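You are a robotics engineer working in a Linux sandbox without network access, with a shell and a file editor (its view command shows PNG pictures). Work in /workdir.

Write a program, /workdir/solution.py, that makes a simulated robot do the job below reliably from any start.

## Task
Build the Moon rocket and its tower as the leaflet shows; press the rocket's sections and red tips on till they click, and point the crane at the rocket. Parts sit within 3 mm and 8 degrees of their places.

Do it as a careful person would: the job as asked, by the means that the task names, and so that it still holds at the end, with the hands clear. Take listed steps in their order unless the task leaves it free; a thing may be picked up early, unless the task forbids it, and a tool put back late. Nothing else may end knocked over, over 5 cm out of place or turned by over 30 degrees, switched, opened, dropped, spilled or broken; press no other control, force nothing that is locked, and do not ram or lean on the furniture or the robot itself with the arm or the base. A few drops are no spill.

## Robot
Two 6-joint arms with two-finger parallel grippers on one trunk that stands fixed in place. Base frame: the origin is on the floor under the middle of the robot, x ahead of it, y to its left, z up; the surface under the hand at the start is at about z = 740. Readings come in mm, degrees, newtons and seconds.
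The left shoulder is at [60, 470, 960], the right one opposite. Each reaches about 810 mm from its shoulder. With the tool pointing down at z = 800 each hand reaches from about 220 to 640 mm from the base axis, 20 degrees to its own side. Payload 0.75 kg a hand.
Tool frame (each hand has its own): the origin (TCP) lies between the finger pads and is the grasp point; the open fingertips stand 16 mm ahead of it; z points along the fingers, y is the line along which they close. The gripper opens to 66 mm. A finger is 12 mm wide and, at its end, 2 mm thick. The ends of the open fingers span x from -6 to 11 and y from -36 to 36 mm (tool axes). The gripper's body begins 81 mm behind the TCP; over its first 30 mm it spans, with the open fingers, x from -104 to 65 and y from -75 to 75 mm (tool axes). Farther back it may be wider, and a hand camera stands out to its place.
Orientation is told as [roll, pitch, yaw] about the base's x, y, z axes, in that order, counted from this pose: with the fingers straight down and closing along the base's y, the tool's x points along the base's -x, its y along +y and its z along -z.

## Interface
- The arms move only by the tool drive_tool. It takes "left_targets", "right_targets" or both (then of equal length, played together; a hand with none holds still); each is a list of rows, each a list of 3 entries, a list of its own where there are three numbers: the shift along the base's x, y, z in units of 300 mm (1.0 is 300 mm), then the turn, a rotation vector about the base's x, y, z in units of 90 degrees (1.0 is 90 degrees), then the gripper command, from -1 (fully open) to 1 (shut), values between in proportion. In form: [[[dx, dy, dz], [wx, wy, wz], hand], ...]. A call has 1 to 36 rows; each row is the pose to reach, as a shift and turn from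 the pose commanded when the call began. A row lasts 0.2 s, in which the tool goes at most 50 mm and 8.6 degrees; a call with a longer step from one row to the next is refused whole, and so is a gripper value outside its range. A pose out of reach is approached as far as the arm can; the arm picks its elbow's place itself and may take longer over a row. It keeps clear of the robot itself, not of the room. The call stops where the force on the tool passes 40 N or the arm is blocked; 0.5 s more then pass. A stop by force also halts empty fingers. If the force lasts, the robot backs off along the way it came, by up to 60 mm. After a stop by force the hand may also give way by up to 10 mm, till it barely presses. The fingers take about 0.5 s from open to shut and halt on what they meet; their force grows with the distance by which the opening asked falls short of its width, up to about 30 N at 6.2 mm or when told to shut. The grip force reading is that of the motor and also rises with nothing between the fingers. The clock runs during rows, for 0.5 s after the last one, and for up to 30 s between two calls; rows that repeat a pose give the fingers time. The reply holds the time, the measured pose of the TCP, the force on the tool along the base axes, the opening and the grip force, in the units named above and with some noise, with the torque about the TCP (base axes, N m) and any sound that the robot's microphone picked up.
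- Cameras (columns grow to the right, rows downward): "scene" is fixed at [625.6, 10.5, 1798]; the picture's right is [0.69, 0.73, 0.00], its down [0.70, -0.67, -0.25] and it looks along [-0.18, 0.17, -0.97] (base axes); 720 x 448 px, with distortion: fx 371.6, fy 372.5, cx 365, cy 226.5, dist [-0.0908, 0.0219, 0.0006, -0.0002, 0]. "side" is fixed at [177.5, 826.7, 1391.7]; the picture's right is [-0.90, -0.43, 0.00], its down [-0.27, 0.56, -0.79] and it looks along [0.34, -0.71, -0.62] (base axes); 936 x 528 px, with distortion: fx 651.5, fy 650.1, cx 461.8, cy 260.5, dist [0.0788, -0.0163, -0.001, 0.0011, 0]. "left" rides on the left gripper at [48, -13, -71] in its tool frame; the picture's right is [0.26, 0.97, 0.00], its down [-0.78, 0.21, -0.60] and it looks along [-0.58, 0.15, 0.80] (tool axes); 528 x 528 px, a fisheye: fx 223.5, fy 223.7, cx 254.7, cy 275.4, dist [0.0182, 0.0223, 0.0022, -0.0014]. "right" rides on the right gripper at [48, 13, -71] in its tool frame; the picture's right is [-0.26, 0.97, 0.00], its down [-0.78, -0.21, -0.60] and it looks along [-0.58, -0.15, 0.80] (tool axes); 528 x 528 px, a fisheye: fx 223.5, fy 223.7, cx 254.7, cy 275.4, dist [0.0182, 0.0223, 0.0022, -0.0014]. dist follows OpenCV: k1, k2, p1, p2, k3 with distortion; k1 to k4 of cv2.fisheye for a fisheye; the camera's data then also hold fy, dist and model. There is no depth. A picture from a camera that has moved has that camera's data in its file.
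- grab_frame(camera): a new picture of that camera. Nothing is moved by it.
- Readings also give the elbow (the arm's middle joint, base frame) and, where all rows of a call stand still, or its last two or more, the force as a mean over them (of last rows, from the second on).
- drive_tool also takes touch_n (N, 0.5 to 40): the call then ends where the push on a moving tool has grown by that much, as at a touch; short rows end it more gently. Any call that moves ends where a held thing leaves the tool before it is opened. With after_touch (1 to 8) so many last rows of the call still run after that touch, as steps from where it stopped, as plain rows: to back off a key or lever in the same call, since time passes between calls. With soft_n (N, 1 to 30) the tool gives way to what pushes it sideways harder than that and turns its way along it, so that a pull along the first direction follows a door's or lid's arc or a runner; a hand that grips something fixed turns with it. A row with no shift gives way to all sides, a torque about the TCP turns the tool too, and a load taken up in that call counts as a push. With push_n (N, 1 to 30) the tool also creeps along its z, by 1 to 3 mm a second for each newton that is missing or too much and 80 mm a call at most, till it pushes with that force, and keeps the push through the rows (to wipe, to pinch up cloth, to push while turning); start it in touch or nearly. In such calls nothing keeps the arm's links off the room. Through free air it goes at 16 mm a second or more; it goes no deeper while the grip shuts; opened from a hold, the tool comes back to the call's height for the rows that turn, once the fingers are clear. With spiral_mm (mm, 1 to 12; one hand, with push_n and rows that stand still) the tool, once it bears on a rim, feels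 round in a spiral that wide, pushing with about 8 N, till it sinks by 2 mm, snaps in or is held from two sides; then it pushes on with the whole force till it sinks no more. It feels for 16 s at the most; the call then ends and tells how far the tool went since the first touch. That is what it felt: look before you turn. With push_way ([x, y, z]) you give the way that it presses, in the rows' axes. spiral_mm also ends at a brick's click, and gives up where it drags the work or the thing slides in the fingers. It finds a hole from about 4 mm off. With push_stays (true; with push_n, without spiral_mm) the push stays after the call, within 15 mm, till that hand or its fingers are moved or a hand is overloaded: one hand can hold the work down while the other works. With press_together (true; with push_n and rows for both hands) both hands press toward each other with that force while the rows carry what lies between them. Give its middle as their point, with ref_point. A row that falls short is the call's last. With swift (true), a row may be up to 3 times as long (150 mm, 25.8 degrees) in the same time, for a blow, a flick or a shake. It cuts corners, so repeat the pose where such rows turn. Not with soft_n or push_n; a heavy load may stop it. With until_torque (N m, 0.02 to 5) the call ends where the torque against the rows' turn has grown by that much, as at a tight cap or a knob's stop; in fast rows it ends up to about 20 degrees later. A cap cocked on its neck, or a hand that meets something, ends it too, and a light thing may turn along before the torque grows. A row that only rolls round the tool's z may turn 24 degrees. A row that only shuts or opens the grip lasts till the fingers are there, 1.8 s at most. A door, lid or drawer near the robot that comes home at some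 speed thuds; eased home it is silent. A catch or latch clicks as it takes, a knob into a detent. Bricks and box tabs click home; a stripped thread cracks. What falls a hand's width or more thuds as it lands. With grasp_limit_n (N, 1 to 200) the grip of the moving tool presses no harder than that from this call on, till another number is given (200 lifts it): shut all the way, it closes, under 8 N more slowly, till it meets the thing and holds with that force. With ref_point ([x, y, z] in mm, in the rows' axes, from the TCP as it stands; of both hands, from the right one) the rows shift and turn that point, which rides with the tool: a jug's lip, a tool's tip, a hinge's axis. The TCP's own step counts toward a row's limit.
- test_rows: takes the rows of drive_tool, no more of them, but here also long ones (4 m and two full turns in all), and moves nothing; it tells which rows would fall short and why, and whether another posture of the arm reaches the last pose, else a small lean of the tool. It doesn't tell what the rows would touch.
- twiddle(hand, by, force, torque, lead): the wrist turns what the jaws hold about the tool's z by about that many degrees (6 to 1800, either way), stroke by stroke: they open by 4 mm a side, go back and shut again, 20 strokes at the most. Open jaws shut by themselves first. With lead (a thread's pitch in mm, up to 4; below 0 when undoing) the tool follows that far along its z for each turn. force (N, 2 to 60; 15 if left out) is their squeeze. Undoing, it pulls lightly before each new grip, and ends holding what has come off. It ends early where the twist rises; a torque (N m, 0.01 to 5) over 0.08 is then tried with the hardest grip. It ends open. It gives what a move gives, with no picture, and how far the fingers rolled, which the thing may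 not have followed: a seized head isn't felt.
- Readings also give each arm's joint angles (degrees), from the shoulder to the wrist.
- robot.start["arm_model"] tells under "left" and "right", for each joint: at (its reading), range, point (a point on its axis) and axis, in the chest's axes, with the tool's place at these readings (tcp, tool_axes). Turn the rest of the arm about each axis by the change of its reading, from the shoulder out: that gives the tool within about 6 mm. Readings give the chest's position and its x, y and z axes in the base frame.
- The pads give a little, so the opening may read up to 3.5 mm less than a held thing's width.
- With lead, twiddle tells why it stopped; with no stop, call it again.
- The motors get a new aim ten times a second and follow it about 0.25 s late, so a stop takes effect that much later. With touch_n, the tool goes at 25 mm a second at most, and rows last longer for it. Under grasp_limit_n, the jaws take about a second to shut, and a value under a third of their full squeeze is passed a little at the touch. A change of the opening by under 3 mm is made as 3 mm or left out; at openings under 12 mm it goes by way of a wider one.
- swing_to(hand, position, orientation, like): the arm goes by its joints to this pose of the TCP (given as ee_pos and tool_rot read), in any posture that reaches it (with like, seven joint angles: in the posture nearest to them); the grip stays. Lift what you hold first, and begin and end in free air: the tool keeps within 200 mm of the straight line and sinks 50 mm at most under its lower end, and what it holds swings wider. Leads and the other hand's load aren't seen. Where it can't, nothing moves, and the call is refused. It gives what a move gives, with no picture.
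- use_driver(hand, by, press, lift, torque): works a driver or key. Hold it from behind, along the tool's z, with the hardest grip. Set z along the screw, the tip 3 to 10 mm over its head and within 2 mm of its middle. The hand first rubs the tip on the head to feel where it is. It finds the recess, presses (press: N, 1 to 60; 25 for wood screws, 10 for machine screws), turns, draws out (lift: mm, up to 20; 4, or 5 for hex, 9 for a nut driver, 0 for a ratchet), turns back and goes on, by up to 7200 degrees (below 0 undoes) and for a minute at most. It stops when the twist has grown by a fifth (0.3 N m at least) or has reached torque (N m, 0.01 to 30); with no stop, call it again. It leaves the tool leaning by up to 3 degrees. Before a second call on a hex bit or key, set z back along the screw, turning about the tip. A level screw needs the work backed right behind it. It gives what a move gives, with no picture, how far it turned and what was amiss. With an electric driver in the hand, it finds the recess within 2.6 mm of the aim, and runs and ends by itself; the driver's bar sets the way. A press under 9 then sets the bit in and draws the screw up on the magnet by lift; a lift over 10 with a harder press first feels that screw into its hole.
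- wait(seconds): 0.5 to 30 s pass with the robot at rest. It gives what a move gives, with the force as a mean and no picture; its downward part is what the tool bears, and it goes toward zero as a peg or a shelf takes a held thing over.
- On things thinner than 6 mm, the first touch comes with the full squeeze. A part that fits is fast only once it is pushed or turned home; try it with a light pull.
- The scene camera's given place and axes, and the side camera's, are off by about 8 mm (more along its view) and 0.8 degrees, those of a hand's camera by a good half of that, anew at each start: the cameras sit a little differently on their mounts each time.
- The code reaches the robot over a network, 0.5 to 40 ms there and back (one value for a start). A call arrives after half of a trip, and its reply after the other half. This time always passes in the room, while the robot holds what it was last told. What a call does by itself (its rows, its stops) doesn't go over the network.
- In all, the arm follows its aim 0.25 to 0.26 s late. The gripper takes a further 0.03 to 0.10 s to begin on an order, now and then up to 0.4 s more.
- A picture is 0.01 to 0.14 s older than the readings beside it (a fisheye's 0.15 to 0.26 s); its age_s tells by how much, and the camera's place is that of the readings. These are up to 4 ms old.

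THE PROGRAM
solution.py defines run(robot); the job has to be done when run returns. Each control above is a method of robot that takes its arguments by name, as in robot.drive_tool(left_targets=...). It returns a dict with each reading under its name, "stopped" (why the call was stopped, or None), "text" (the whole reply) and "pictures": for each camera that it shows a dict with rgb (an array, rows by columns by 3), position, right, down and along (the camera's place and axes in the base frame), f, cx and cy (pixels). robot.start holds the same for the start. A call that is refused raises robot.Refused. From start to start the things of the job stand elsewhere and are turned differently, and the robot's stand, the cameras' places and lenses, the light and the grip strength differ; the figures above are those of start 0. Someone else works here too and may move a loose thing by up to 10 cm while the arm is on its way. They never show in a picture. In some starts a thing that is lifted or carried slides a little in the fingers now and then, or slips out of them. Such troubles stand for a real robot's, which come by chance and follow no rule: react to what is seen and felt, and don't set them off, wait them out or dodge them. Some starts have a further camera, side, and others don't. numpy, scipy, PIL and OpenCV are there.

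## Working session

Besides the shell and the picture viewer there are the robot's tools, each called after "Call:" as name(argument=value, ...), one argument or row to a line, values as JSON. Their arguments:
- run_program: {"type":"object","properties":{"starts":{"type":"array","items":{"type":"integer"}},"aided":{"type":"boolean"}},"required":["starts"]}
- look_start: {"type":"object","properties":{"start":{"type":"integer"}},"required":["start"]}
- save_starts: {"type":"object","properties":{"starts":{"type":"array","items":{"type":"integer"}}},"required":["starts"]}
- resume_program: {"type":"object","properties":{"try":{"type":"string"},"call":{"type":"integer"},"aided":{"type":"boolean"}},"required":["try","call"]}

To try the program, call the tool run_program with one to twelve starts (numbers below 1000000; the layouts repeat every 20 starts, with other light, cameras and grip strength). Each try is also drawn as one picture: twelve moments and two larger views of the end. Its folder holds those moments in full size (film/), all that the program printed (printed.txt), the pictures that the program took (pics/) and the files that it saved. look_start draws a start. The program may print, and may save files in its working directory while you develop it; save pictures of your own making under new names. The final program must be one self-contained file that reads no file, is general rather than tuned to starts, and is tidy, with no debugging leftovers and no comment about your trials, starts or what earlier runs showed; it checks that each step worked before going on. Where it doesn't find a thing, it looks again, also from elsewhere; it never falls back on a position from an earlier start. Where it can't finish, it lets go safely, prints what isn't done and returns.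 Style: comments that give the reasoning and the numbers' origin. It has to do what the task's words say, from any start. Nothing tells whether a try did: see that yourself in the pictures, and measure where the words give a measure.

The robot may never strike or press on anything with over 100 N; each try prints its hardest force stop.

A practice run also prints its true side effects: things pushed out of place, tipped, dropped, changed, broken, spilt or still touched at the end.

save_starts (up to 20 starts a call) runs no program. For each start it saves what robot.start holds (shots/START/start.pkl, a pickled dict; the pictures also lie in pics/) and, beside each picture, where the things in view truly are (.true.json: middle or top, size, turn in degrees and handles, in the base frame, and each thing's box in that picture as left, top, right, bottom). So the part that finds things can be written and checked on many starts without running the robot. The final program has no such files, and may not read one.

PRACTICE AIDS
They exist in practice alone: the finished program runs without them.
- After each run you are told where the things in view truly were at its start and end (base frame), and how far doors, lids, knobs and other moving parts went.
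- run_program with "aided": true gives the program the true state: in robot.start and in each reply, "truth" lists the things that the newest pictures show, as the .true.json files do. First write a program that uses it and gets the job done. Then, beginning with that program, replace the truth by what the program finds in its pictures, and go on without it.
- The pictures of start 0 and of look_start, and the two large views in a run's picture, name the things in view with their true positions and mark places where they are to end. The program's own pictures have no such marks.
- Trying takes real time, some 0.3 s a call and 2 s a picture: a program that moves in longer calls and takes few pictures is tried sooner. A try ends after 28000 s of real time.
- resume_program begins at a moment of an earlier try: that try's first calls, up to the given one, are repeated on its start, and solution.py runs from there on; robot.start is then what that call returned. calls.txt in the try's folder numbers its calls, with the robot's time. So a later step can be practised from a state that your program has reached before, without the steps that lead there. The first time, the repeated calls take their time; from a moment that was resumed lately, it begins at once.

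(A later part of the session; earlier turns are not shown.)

View /workdir/v/a.png

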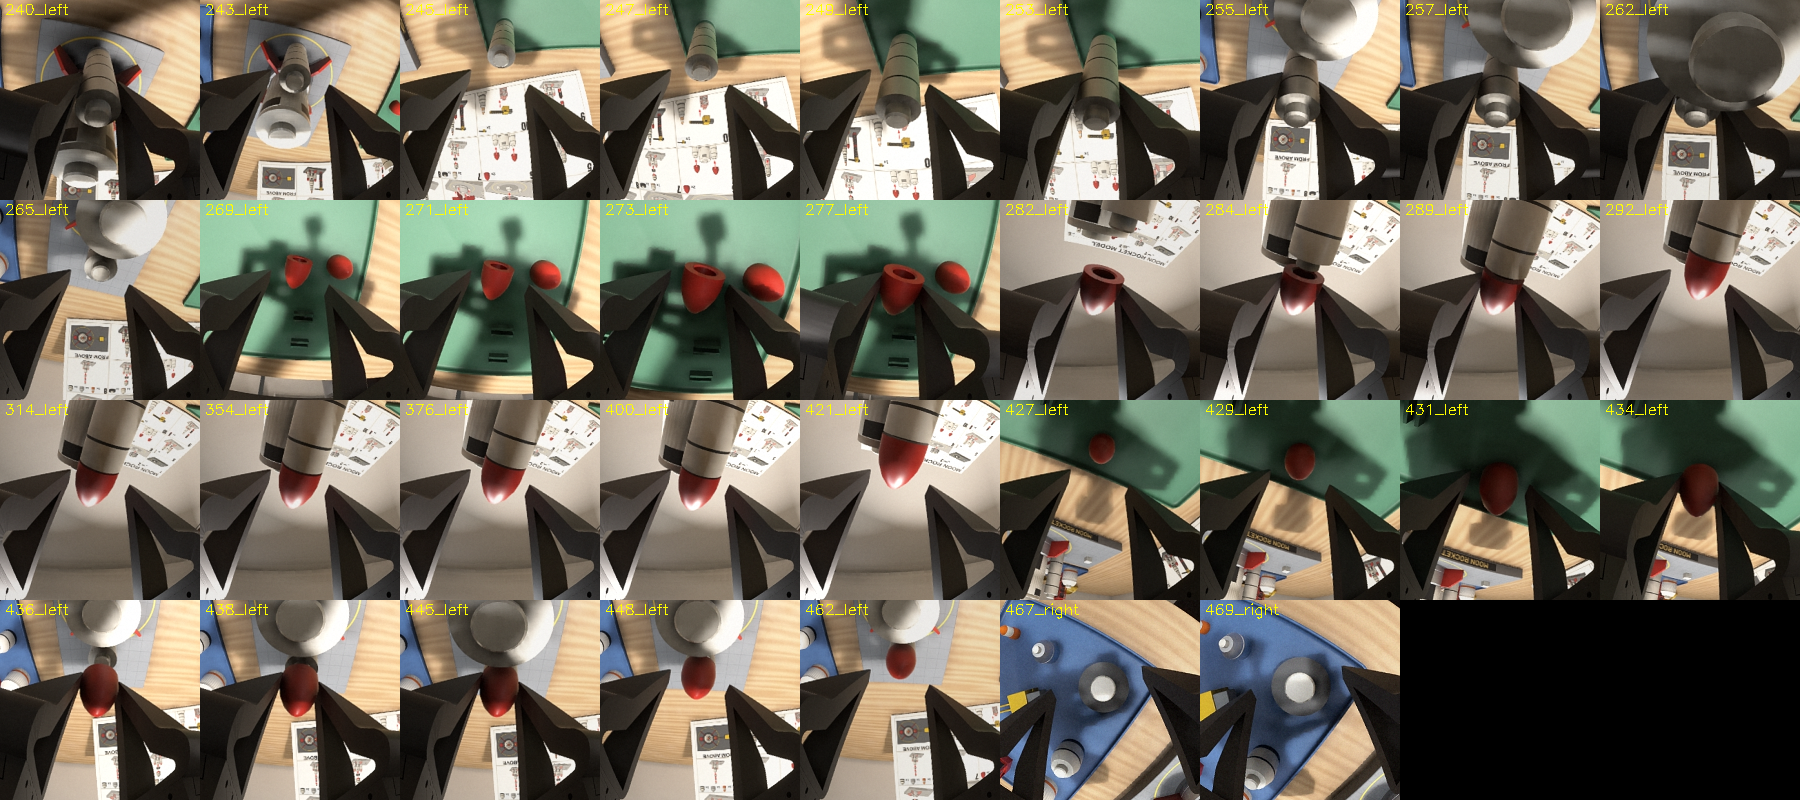

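View /workdir/runs/057_start440004/film.png

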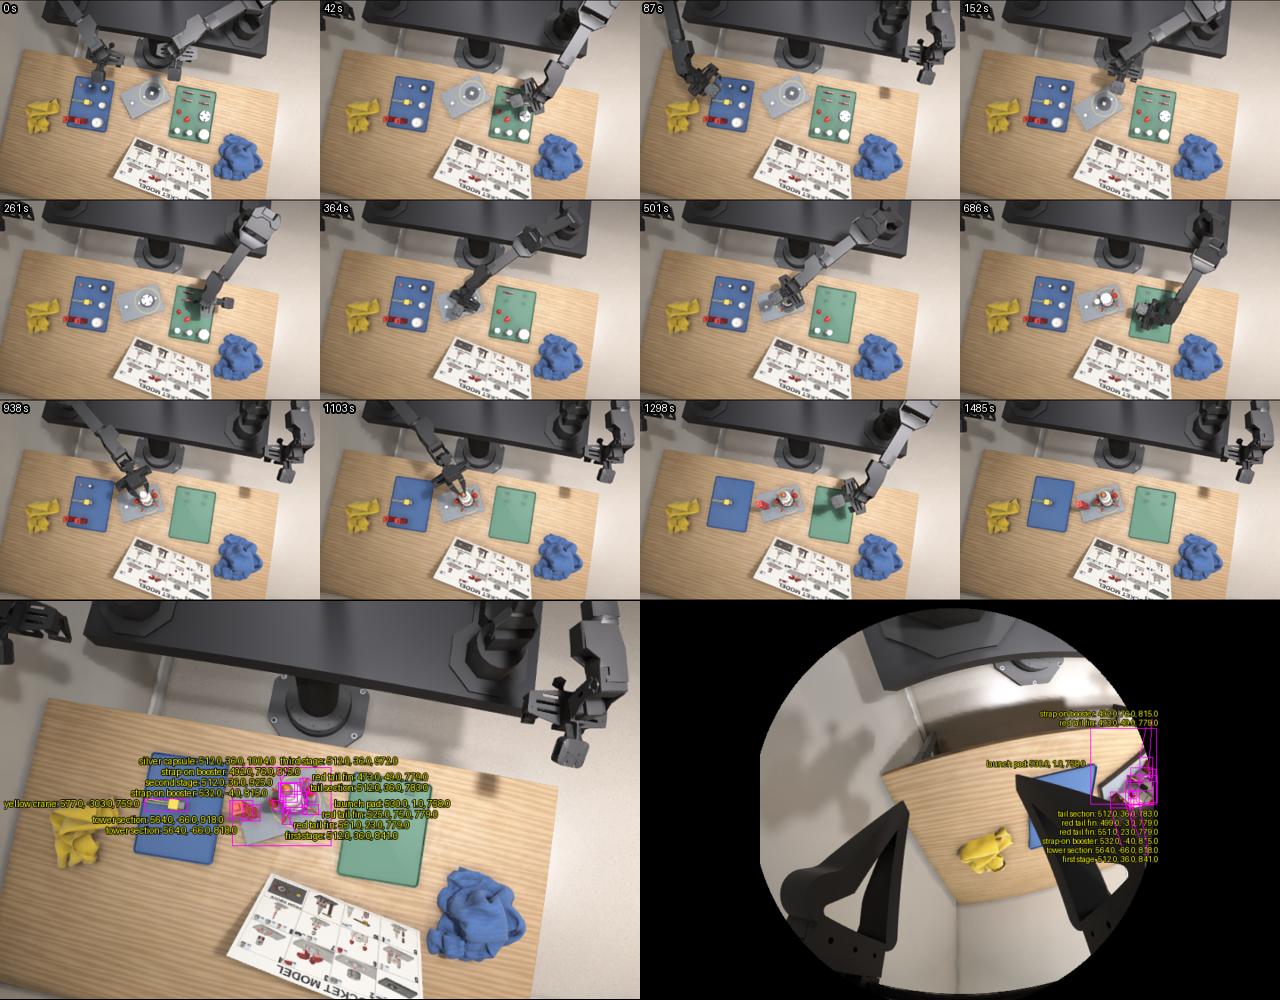

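```bash
cd /workdir && ls && wc -l src/*.py solution.py && md5sum solution.py && cat src/k_build.py
```

```text
D.pkl
after_a.txt
after_b.txt
armfit.py
ba.py
before_a.txt
before_b.txt
build.py
cal.pkl
cam.py
camfit.py
cb.py
cb0.txt
cb1.txt
cb2.txt
cb4.txt
cb5.txt
cb6.txt
cb7.txt
cb8.txt
cb_.pkl
cb_c3.pkl
cb_c6.pkl
cb_tb.pkl
cb_v0.pkl
cb_v1.pkl
cb_v2.pkl
cb_v4.pkl
cb_v5.pkl
cb_v6.pkl
cb_v7.pkl
cb_v8.pkl
cba.txt
cbb.txt
corr.py
ed.py
endv.py
ex
exlib.py
fb.py
fb0.txt
fb10.txt
fb7.txt
fb9.txt
fba.txt
fbb.txt
fric.py
gm.py
hand.py
lb.py
lb_a.txt
lb_b.txt
lb_c3.pkl
lb_c6.pkl
lb_new.pkl
lb_new.txt
lb_old.pkl
lb_old.txt
lb_tb.pkl
lb_v0.pkl
lg.py
lib.py
log.txt
mem.py
mkres.py
mnt.py
mnt2.py
mont.py
mstat.py
o1
o2
off.py
old
paints.py
ph.py
pics
pj.pkl
pj.py
pj2.py
plot.py
pr.py
pst.py
refind.py
rs.py
rs2.py
rs_a.txt
rs_b.txt
runs
rv.py
rv_a.txt
rv_b.txt
shapes_d.py
sheet.py
shots
sk.py
sol_ref.py
solution.py
src
start0
sv
sv_a.txt
sv_b.txt
svl.py
t.py
t1.py
t4.py
t5.py
t6.py
t7.py
tints.pkl
tints.py
tipfit.py
tips.pkl
tipw.py
tl.py
tl2.py
tparts.py
tplan.py
tr.py
truth.py
tscene.py
undef.py
v
var
wb.py
   133 src/a_geom.py
   184 src/b_solids.py
   114 src/c_models.py
   251 src/d_vision.py
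   209 src/e_arm.py
   141 src/f_rig.py
   323 src/g_plan.py
   211 src/h_find.py
    53 src/i_steps.py
   345 src/j_survey.py
   507 src/k_build.py
  2489 solution.py
  4960 total
5569b1d09806f3399e3ab5a86e8378e1  solution.py
# ------------------------------------------------------------------ building

class Builder(Surveyor):
    ROUNDS = 12  # carries and mishaps that one step may take before the job is given up
    HARDEST = 36  # N; push fits take up to about 25, and the joints' friction some more

    def __init__(self, robot):
        super().__init__(robot)
        self.groups = leaflet_steps()
        self.origin, self.taken_at = None, None  # the held part's pose and the hand's when it was gripped
        self.balked = False  # whether setting this part down has been broken off once
        self.arranged = np.eye(4)  # where the pad was when its place was last judged
        self.shaken = False  # whether there is a sign that something built has come apart

    def heard(self, words):
        return re.findall(words, " ".join(self.sounds))

    def clicked(self):
        """Whether the last sound of a joint was that of closing."""
        return self.heard("snap|click|pop")[-1:] not in ([], ["pop"])

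    def sprung(self):
        """Whether a joint has popped open with no click to make up for it, besides that of the part being pressed."""
        return len(self.heard("pop")) >= max(len(self.heard("snap|click")), 1)

    def lose(self, part, why):
        if part not in self.lost:
            self.lost.append(part)
        return Mishap(f"the {part.name} {why}")

    # -------------------------------------------------------------- the pad

    def arrange_pad(self):
        """Draws the empty pad a little nearer or turns it, if a place on it is all but out of both hands' reach.

        It is moved no more than need be, and stays well within the 50 mm and 30 degrees that the task allows."""
        def costs(place):
            pad = Body("pad", self.pad.shape, place)
            return rehearse(list(self.outlines.values()), pad, self.trays, self.loose, self.obstacles)

        def clear(place):
            skin = apply(place, self.pad.shape.skin(10))
            return all(body.distance(skin).min() > 8 for body in self.things + self.obstacles if body is not self.pad)

        here = self.pad.T
        best = costs(here), here
        # 7 is the cost of a second carry and an awkward posture, 11 that of a third carry as well.
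        for bearable, far, angle in (7, 28, 20), (11, 42, 24):
            if best[0].max() > bearable:
                places = [shift(far * x, far * y) @ here @ turn("z", yaw)
                          for x, y in ((0, 0), (-1, 0), (-0.6, 0.8), (-0.6, -0.8)) for yaw in (0, angle, -angle)][1:]
                rivals = [(costs(place), place) for place in places if clear(place)]
                rival = min(rivals, key=lambda way: norm(way[0]), default=best)
                best = rival if norm(rival[0]) < norm(best[0]) - 1 else best
        if best[1] is not here:
            self.draw_pad(best[1])
        self.arranged = self.pad.T

    def draw_pad(self, place):
        """Slides the pad over the table by the rocket's square peg, which is 18.2 mm wide."""
        holds = [shift(ROCKET_X) @ on_tiptoe(turn("z", heading) @ turn("y", -tilt) @ TOOL_DOWN, PAD_TOP + 2.5)
                 for heading in range(45, 360, 90) for tilt in (0, 12, 24, 34, 43)]
        ends = np.array([shift(z=40) @ self.pad.T, place])
        arm, hold = min(itertools.product(self.arms, holds),
                        key=lambda way: strain(way[0], ends @ way[1]).sum() + way[1][2, 2] * 3)
        self.work_with(arm)
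        arm.opening = 36
        self.travel(arm, shift(z=40) @ self.pad.T @ hold)
        for height in (14, 0):
            self.look(self.shoot(arm))
            if self.pad in self.lost:
                raise Mishap("the pad has been moved")
            self.move(arm, shift(z=height) @ self.pad.T @ hold, 5, rest=2, free=height > 0)
        self.correct(arm, self.pad.T @ hold, 1.5, 3)
        self.grip(arm, 0)
        grasp, gripped = inverse(self.pad.T) @ arm.T, 14 < arm.width < 22
        if gripped:
            self.move(arm, place @ grasp, 3, rest=2, free=False)
            drawn = arm.T @ inverse(grasp)
            self.pad.T = self.arranged = upright(*drawn[:2, 3], TABLE_Z, yaw_of(drawn))
        self.grip(arm, 36)
        self.move(arm, shift(z=40) @ arm.T, 5)
        self.loosen(self.pad, 5)
        self.scout(arm, self.pad.T[:3, 3], self.VIEWS[1:3], (24, 9, 3), 2000)
        if not gripped or self.pad in self.lost:
            raise Mishap("the pad didn't come along")

    # -------------------------------------------------------------- taking a part

    def sight(self, arm, part, doubt):
        """Makes sure that a loose part is still about where it was, and refines its pose."""
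        before = part.local
        fit = self.look(self.shoot(arm), {part: resting_spread(part, doubt)}, (8 + 3 * doubt, 4), 600)
        share, count = fit.seen(part)
        if share < self.MISSED and count > 25:
            part.local = before
            raise self.lose(part, "isn't where it was")

    def recognise(self, arm, part):
        """Takes a first near look at a part, and at those round it.

        From afar a fin, or a part that lies, looks much the same at several headings, and a tip whether it lies
        or stands, so these are all tried."""
        picture, before, finder = self.shoot(arm), part.T, self.finders[part.name]
        share = self.look(picture, {part: resting_spread(part, 3)}, (17, 4), 600).seen(part)[0]
        rivals, middle = [(share + 0.03, part.T)], apply(before, finder.centre)
        angles = range(30, 360, 30) if lies(part) else [180] * (part.name == "fin")
        poses = [shift(*middle) @ turn("z", angle) @ shift(*-middle) @ before for angle in angles]
        if part.name == "tip":
            spot = shift(*middle[:2], floor_under(self.landmarks, middle[None, :2])[0][0])
            poses += [spot] if lies(part) else [spot @ turn("z", yaw) @ finder.rests[0] for yaw in range(0, 360, 30)]
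        for T in poses:
            part.T = T
            fit = Fit([picture], self.things, [part], {part: resting_spread(part, 3)}, reach=(17, 4), guesses=600)
            rivals.append((fit.seen(part)[0], part.T))
        share, part.T = max(((finder.stable(T) * share, T) for share, T in rivals), key=lambda rival: rival[0])
        if share < self.FOUND:
            part.T = before
            raise self.lose(part, "isn't where it was")
        if norm(gap(before, part.T)[3:]) > np.radians(25):
            raise Mishap(f"the {part.name} faces another way")
        self.check_on_others(picture, part)
        if any(body in self.loose and norm(body.T[:2, 3] - part.T[:2, 3]) < 200 for body in self.lost):
            raise Mishap(f"something near the {part.name} has been moved")

    def holds(self, arm):
        """The pads give by up to 3.5 mm, and empty fingers shut to about nothing."""
        return abs(arm.width + 1.5 - KINDS[arm.held.name].width) < 5 and arm.width > 1.2

    def inspect(self, arm, doubt, base=None):
        """Makes sure that the part is still in the fingers, and finds how it sits there and where its base is."""
        part, picture = arm.held, self.shoot(arm)
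        if not self.holds(arm):
            raise Mishap(f"the {part.name} isn't in the fingers")
        before = part.local
        for size, reach, guesses, least in (doubt, (9, 3), 300, self.FOUND), (7, (30, 9, 3), 3000, self.MISSED):
            # The pads let it slide between them and swivel about their line, but little else.
            free = {part: spread_about(arm.T @ GRIP_POINT, part.T, size, 0.3, size, 0.4, 1.5 * size, 0.4)}
            # A built part stands a little off its place, by the play of all joints below it.
            fit = self.look(picture, {**free, **({base: spread(0.4, 0.4, 0.2)} if base else {})}, reach, guesses)
            if fit.seen(part)[0] > least or fit.seen(part)[1] < 15:
                return fit
            part.local = before
        raise Mishap(f"the {part.name} has shifted in the fingers")

    def take(self, part, leg):
        arm, kind = leg.arm, KINDS[part.name]

        def above(height):
            return leaned(arm, shift(0, 0, height) @ part.T @ leg.hold, part.T[:3, 3] + (0, 0, height))

        part.T = part.T @ leg.spin
        arm.opening = kind.opening
        self.travel(arm, above(leg.rise + 25))
        self.recognise(arm, part)
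        self.move(arm, above(leg.rise), 8, rest=2)
        self.sight(arm, part, 1)
        self.correct(arm, above(leg.rise), (kind.opening - kind.width) / 5, 4)
        try:
            self.move(arm, above(1), 5, rest=2, free=False, touch_n=14)
            # Friction may keep the hand up to 6 mm high; a fingertip that lands on the part keeps it 11 or more.
            if arm.T[2, 3] > above(9)[2, 3]:
                raise self.lose(part, "was in the fingers' way")
            self.sight(arm, part, 0.6)
        except Mishap:
            self.move(arm, shift(0, 0, leg.rise) @ arm.T, 5, free=False)
            raise
        self.correct(arm, above(0), 1.5)
        self.grip(arm, 0, kind.force)
        if part.parent in self.trays:  # the light tray follows a part that the fingers pull aside, above all a fin
            self.loosen(part.parent, 3 if part.name == "fin" else 1.5)
        self.origin, self.taken_at, self.balked, arm.held = part.T, arm.T, False, part
        part.attach(arm)
        # Shutting has centred the part between the fingers and squared it to them.
        miss = gap(inverse(leg.hold @ GRIP_POINT), inverse(GRIP_POINT) @ part.local)
        swivel = GRIP_POINT @ pose(axes=rotation((0, miss[4], 0))) @ inverse(leg.hold @ GRIP_POINT)
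        grip = (leg.hold @ GRIP_POINT)[:3, 3]
        part.local = shift(*(apply(part.local, grip) - apply(swivel, grip)) * (1, 0, 1)) @ swivel
        if not self.holds(arm):
            self.release(arm, self.origin, None, leg.rise)
            raise self.lose(part, "wasn't gripped")
        self.move(arm, leaned(arm, shift(0, 0, 20) @ arm.T, part.T[:3, 3] + (0, 0, 20)), 5, rest=2)
        self.inspect(arm, 1.2)

    # -------------------------------------------------------------- putting it down

    def let_go(self, arm, T, parent):
        """Opens the fingers; the part is then taken to be at T."""
        part, arm.held = arm.held, None
        self.grip(arm, KINDS[part.name].opening)
        part.attach(parent)
        part.T = T

    def release(self, arm, T, parent, rise):
        """Lets go of the part and lifts the fingers clear of it."""
        self.let_go(arm, T, parent)
        self.move(arm, leaned(arm, shift(0, 0, rise) @ arm.T, T[:3, 3] + (0, 0, rise)), 5, rest=2)

    def price(self, arm, place, rise):
        """How awkward it is to bring the held part down to a pose as it now sits in the fingers (inf: impossible)."""
        part, outline = arm.held, self.outlines[arm]
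        tools = [shift(0, 0, height) @ place @ inverse(part.local) for height in (3, rise)]
        others = [body for body in self.things + self.obstacles if body is not part]
        room = min(outline.room(arm.angles(tool), KINDS[part.name].opening, others) for tool in tools)
        return strain(arm, np.array(tools)).max() + 8 * (1 - min(room, 1)) ** 2 if room > outline.LEAST / 2 else np.inf

    def set_down(self, arm, spot, rise):
        part = arm.held

        def above(height):
            return leaned(arm, shift(0, 0, height) @ spot @ inverse(part.local), spot[:3, 3] + (0, 0, height))

        self.travel(arm, above(25))
        with contextlib.suppress(Mishap):  # it is lowered till it bears, however it sits
            self.inspect(arm, 2.5)
        self.move(arm, above(5), 6)
        self.correct(arm, above(5), 2, 1)
        self.move(arm, above(-2), 1.5, free=False)
        landed = part.T[2, 3]
        self.press(arm, above(0), 8, lambda: part.T[2, 3] < spot[2, 3] + 1)
        # The hand's height is known to within 5 mm, so a part that stays higher has met something.
        if min(landed, part.T[2, 3]) > spot[2, 3] + 5.5 and not self.balked:
            self.balked = True
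            self.bumps.append(Body("bump", part.shape, spot))
            self.move(arm, above(25), 5)
            raise Mishap(f"there is something under the {part.name}")
        self.release(arm, pose((*part.T[:2, 3], spot[2, 3]), spot[:3, :3]), None, rise)
        self.settle_on_floor(part)
        self.sight(arm, part, 1.5)

    def put_away(self, arm):
        """Frees a hand after a mishap, by setting its part down where that is easiest."""
        part, kind = arm.held, KINDS[arm.held.name]
        if not self.holds(arm):
            floor = floor_under(self.landmarks, part.T[None, :2, 3])[0][0]
            self.release(arm, upright(*part.T[:2, 3], floor), None, 10)
            self.lose(part, "has slipped out")
            return
        others = [body for body in self.things + self.obstacles + self.bumps if body is not part]
        spots = [rest.T @ spin for rest in resting_places(self.landmarks, others, kind) for spin in kind.spins]
        if self.pad in self.lost:  # it may be anywhere but on a tray
            spots = [spot for spot in spots if spot[2, 3] == TABLE_Z + TRAY_FLOOR]
        spots += [self.origin] * (part.name != "fin")  # a fin might miss its narrow holder
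        spots.sort(key=lambda spot: strain(arm, spot @ inverse(part.local)) + norm(spot[:3, 3] - part.T[:3, 3]) / 300)
        rise = kind.shape.high[2] + 22 - inverse(part.local)[2, 3]
        # A part that can be stood nowhere is laid down however it sits, with the hand as it was when it took it.
        back = self.taken_at @ part.local
        back = shift(z=apply(self.origin, kind.skin)[:, 2].min() - apply(back, kind.skin)[:, 2].min()) @ back
        self.set_down(arm, next((spot for spot in spots[:300] if self.price(arm, spot, rise) < 6), back), max(rise, 35))

    def mount(self, leg):
        """Brings the held part onto its peg or into its slot, presses it home and lets go."""
        arm, part, step = leg.arm, leg.arm.held, leg.station.step
        base, offset = step.ground(self.pad), np.zeros(2)

        def seat(aside=0.0):
            return base.T @ shift(aside) @ step.local @ leg.end_spin

        def above(height, aside=0.0):
            place = shift(*offset, height) @ seat(aside)
            return leaned(arm, place @ inverse(part.local), place[:3, 3])

        def height():
            return part.T[2, 3] - seat()[2, 3]

        def entered():
            # That is deeper than the bevels of peg and socket allow for a miss. A catch holds a part up to 4 mm high.
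            return height() < max(step.entry - 3.2, 4.1)

        def look(doubt):
            fit = self.inspect(arm, doubt, base if step.base else None)
            if self.pad in self.lost:
                raise Mishap("the pad has been moved")
            if step.base and self.missed(fit, base):
                self.shaken = True
                raise Mishap(f"the {step.base.title} isn't in its place")

        self.sounds.clear()
        self.travel(arm, above(step.entry + 25, step.aside))
        look(2.5)
        if self.price(arm, seat(), step.entry + 8) == np.inf:
            raise Mishap(f"the {part.name} sits too far askew in the fingers")
        self.move(arm, above(step.entry + 4, step.aside), 6, rest=2)
        # A tall part sways in the fingers when it is stirred, and with its foot hidden its lean is seen a degree or
        # two off. So each further try also lands it a little ahead of the seat or behind it.
        for ahead, *radii in (0, 1.2), (-1.5, 1.2, 2.2), (1.5, 1.2, 2.2), (-3, 1.5, 2.8), (3, 1.5, 2.8), (0, 1.8, 3.5):
            look(0.8)
            offset[:] = ahead * np.cross(arm.T[:3, 1], (0, 0, 1))[:2]
            self.correct(arm, above(step.entry + 3.5), 0.9, 3)
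            self.move(arm, above(step.entry - 6), 1.5, free=False)
            self.press(arm, above(0), 8, entered)
            for radius in radii:
                if not entered():
                    self.stir(arm, above(step.entry - 1), radius, 6)
                    self.press(arm, above(0), 8, entered)
            if entered() and height() > 4.1:
                self.move(arm, above(0), 2.5, free=False)
                self.press(arm, above(0), 16, lambda: height() < 3.5)
            # The fits are loose: what is left of the way, the part slides by its own weight.
            if entered() and height() < 5.5:
                # A part that lands on its peg's rim can swivel in the fingers, which feels as if it had gone in.
                with contextlib.suppress(Mishap):  # a white part before a white one may show too few edges to tell
                    self.inspect(arm, 3)
                if lean_of(part.T) < 9:
                    break
            self.move(arm, above(step.entry + 6), 3, rest=2, free=False)
        else:
            raise Mishap(f"the {step.title} didn't find its seat")
        self.loosen(self.pad, 0.7)
        tool = above(0)
        self.let_go(arm, seat(), base)
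        if step.clicks:
            self.press_home(arm, part, tool)
        self.move(arm, leaned(arm, shift(0, 0, leg.end_rise) @ tool, part.T[:3, 3] + (0, 0, leg.end_rise)), 5, rest=2)
        self.confirm(arm, part, step)

    def press_home(self, arm, part, tool):
        """Presses a part on till it clicks: with the fingertips on its shoulder, since the pads slide at 15 N or so."""
        kind = KINDS[part.name]
        height, opening = kind.neck
        play = max(kind.shape.distance(np.array([(0, opening / 2, height + 3.5)]))[0], 0)
        stance = on_tiptoe(inverse(part.T) @ tool, height)

        def poised(clear):
            place = shift(0, 0, clear) @ part.T
            return leaned(arm, place @ stance, place[:3, 3])

        def done():
            return self.clicked() and not self.sprung() or arm.T[2, 3] < poised(-7.5)[2, 3]

        for _ in range(5):
            if self.clicked():
                break
            self.move(arm, poised(3.5), 5, rest=2)
            if self.missed(self.look(self.shoot(arm), {part: spread(0.5, 0.5, 0.5)}), part):
                break
            self.correct(arm, poised(3.5), 1.2, 3)
            self.grip(arm, opening, kind.force)
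            if play:
                self.correct(arm, poised(3.5), 1.5)
                self.move(arm, poised(-1.5), 1.5, free=False)
            # Pushing down from where the fingertips have landed bends the stack least, unless they hold its neck aside.
            aside = (inverse(arm.T) @ poised(0))[1, 3]
            line = arm.T @ shift(y=aside - np.clip(aside, -play, play))
            if arm.T[2, 3] > poised(7)[2, 3]:
                if not play:  # the fingers have squeezed themselves up a tip's cone, which is less steep further down
                    stance = shift(z=-2) @ stance
            elif norm((line - poised(0))[:2, 3]) < 1.5 + 0.07 * opening:  # a wider shoulder forgives more
                self.press(arm, line, self.HARDEST, done)
            self.grip(arm, kind.opening)

    def confirm(self, arm, part, step):
        """Looks whether a part that was let go is in its place; if not, it counts as loose again.

        From above, a picture tells a height only to some 7 mm; the finer test was the one by touch."""
        seat = part.local
        share, count = self.look(self.shoot(arm), {part: spread(1, 1, 3, 1, 1)}, (14, 3), 600).seen(part)
        if count > 25 and share < self.MISSED:
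            raise self.lose(part, "isn't in its place")
        if step.clicks and self.clicked():
            step.fast = True
        elif gap(seat, part.local)[2] > 10:
            raise Mishap(f"the {step.title} isn't home")
        part.local, step.part = step.local, part
        self.loose.remove(part)

    def mend(self, step):
        """Presses home a part in the midst of the stack, whose joint doesn't close under a push from the top.

        The hand comes in from the side, below the rest of the stack, and pushes by the friction of its hardest grip."""
        part, kind = step.part, KINDS[step.name]
        others = [body for body in self.things + self.obstacles if body is not part]
        tools = (part.T @ kind.spins[:, None] @ kind.holds).reshape(-1, 1, 4, 4)
        ways = itertools.product(self.arms, tools @ np.array([shift(z=-back) for back in (70, 35, 0)]))
        for arm, way in sorted(ways, key=lambda option: strain(*option).max()):
            if strain(arm, way).max() > 8:
                raise Mishap(f"the {step.title} is out of both hands' reach")
            if all(self.outlines[arm].room(arm.angles(tool), OPEN, others, between=part) > 0.9 for tool in way):
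                break
        self.work_with(arm)
        arm.opening, holds = OPEN, inverse(part.T) @ way
        self.travel(arm, way[0])
        for hold in holds[1:]:
            if self.missed(self.look(self.shoot(arm), {part: spread(0.5, 0.5, 0.5)}), part) or self.pad in self.lost:
                self.shaken = True
                raise Mishap(f"the {step.title} isn't in its place")
            self.move(arm, part.T @ hold, 5, rest=2)
        self.correct(arm, part.T @ holds[2], 1, 3)
        self.grip(arm, 0)
        for lift in 0, 6, 6:  # a stuck part gets a fresh start
            line = arm.T
            self.move(arm, shift(z=lift) @ line, 1.5, free=False)
            self.move(arm, line, 1.5, free=False)
            self.press(arm, line, self.HARDEST, lambda: self.clicked() or arm.T[2, 3] < line[2, 3] - 4)
            if self.clicked():
                break
        step.fast = self.clicked()
        self.grip(arm, OPEN)
        self.move(arm, part.T @ holds[0], 5, rest=2)

    # -------------------------------------------------------------- the whole job

    def audit(self):
        """Looks the built parts over. One that is gone counts as loose again, and so does what stood on it."""
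        middle = self.pad.T[:3, 3]
        pictures = self.scout(self.nearest_arm(middle), middle, ((330, -30, 25), (330, 30, 25)))
        self.shaken, gone = self.pad in self.lost, []
        if self.shaken:
            raise Mishap("the pad has been moved")
        for step in itertools.chain(*self.groups):
            if step.part:
                fit = Fit(pictures, self.things, [step.part], {step.part: spread(1, 1, 1)}, reach=(5, 3))
                fit.undo()
                if self.missed(fit, step.part) or step.base in gone:
                    gone.append(step)
                    self.loose.append(step.part)
                    self.lost.append(step.part)
                    step.part, step.fast = None, False
        if gone:
            raise Mishap(f"the {gone[0].title} isn't in its place any more")

    def advance(self, steps, chance):
        """Makes one carry toward any of these steps."""
        if not any(part.name == steps[0].name for part in self.loose):
            self.search([steps[0].name], self.pad.T[:3, 3])
        for part in filter(lies, self.loose):  # the fingertips have barely room beside a small part that lies
            self.settle_on_floor(part)
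        _, leg, part = next_carry(list(self.outlines.values()), self.landmarks, self.things + self.obstacles,
                                  self.loose, [step.station(self.pad) for step in steps], self.bumps, chance)
        if leg is None:
            raise self.lose(part, "can't be brought to its place by either hand")
        self.work_with(leg.arm)
        self.take(part, leg)
        if leg.station.step:
            self.mount(leg)
        else:
            self.set_down(leg.arm, leg.station.T @ leg.end_spin, leg.end_rise)

    def free_hands(self):
        for arm in self.arms:
            if arm.held:
                self.put_away(arm)

    def due(self):
        """The steps that may come next."""
        return next(filter(None, ([step for step in group if step.part is None] for group in self.groups)), [])

    def build(self):
        rounds, surveyed = collections.Counter(), False
        # The whole stack's leverage bears on its lowest joint, so that is the one to pop open at a jerk.
        lowest = next(step for step in itertools.chain(*self.groups) if step.clicks)
        for arm in self.arms:
            self.take_command(arm)
        while True:
            task = tuple(self.due())
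            rounds[task] += 1
            if rounds[task] > self.ROUNDS:
                raise Mishap("one step has failed too often")
            try:
                self.free_hands()
                # When a step keeps failing, one part may have been taken for another.
                surveyed &= rounds[task] != self.ROUNDS // 2
                if not surveyed:
                    self.survey()
                    surveyed = True
                self.recover()
                self.shaken |= bool(self.heard("thud"))
                lowest.fast &= not self.sprung()
                self.sounds.clear()
                if self.shaken or not self.due():
                    self.audit()
                if lowest.part and not lowest.fast and rounds[lowest] < 3:
                    rounds[lowest] += 1
                    self.mend(lowest)
                    continue
                if not self.due():
                    return
                if not self.built() and rounds[task] < 5 and norm((self.pad.T - self.arranged)[:3, 3]) > 15:
                    self.arrange_pad()
                self.advance(self.due(), 0.4 * max(rounds[task] - 3, 0))
            except Mishap as mishap:
                print(f"Trying again: {mishap}.")
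            except self.robot.Refused as refusal:  # the command may have drifted from what it is taken to be
                print(f"Trying again: {refusal}.")
                for arm in self.arms:
                    self.take_command(arm)
            except Exception as error:  # a fit that breaks down, say; what is known of the table is then in doubt
                print(f"Trying again: {error!r}.")
                surveyed = False

    def withdraw(self):
        """Sets down what is held and takes both hands clear, as far as that can be done."""
        for action in [self.free_hands] + [functools.partial(self.park, arm) for arm in self.arms]:
                action()


def run(robot):
    builder = Builder(robot)
    try:
        builder.build()
    except Mishap as mishap:
        print(f"Giving up: {mishap}.")
    builder.withdraw()
    undone = [step.title + (" (no click was heard)" if step.part else "")
              for step in itertools.chain(*builder.groups) if step.part is None or step.clicks and not step.fast]
    print("Not done: " + ", ".join(undone) if undone else "The rocket and its tower are built.")
```

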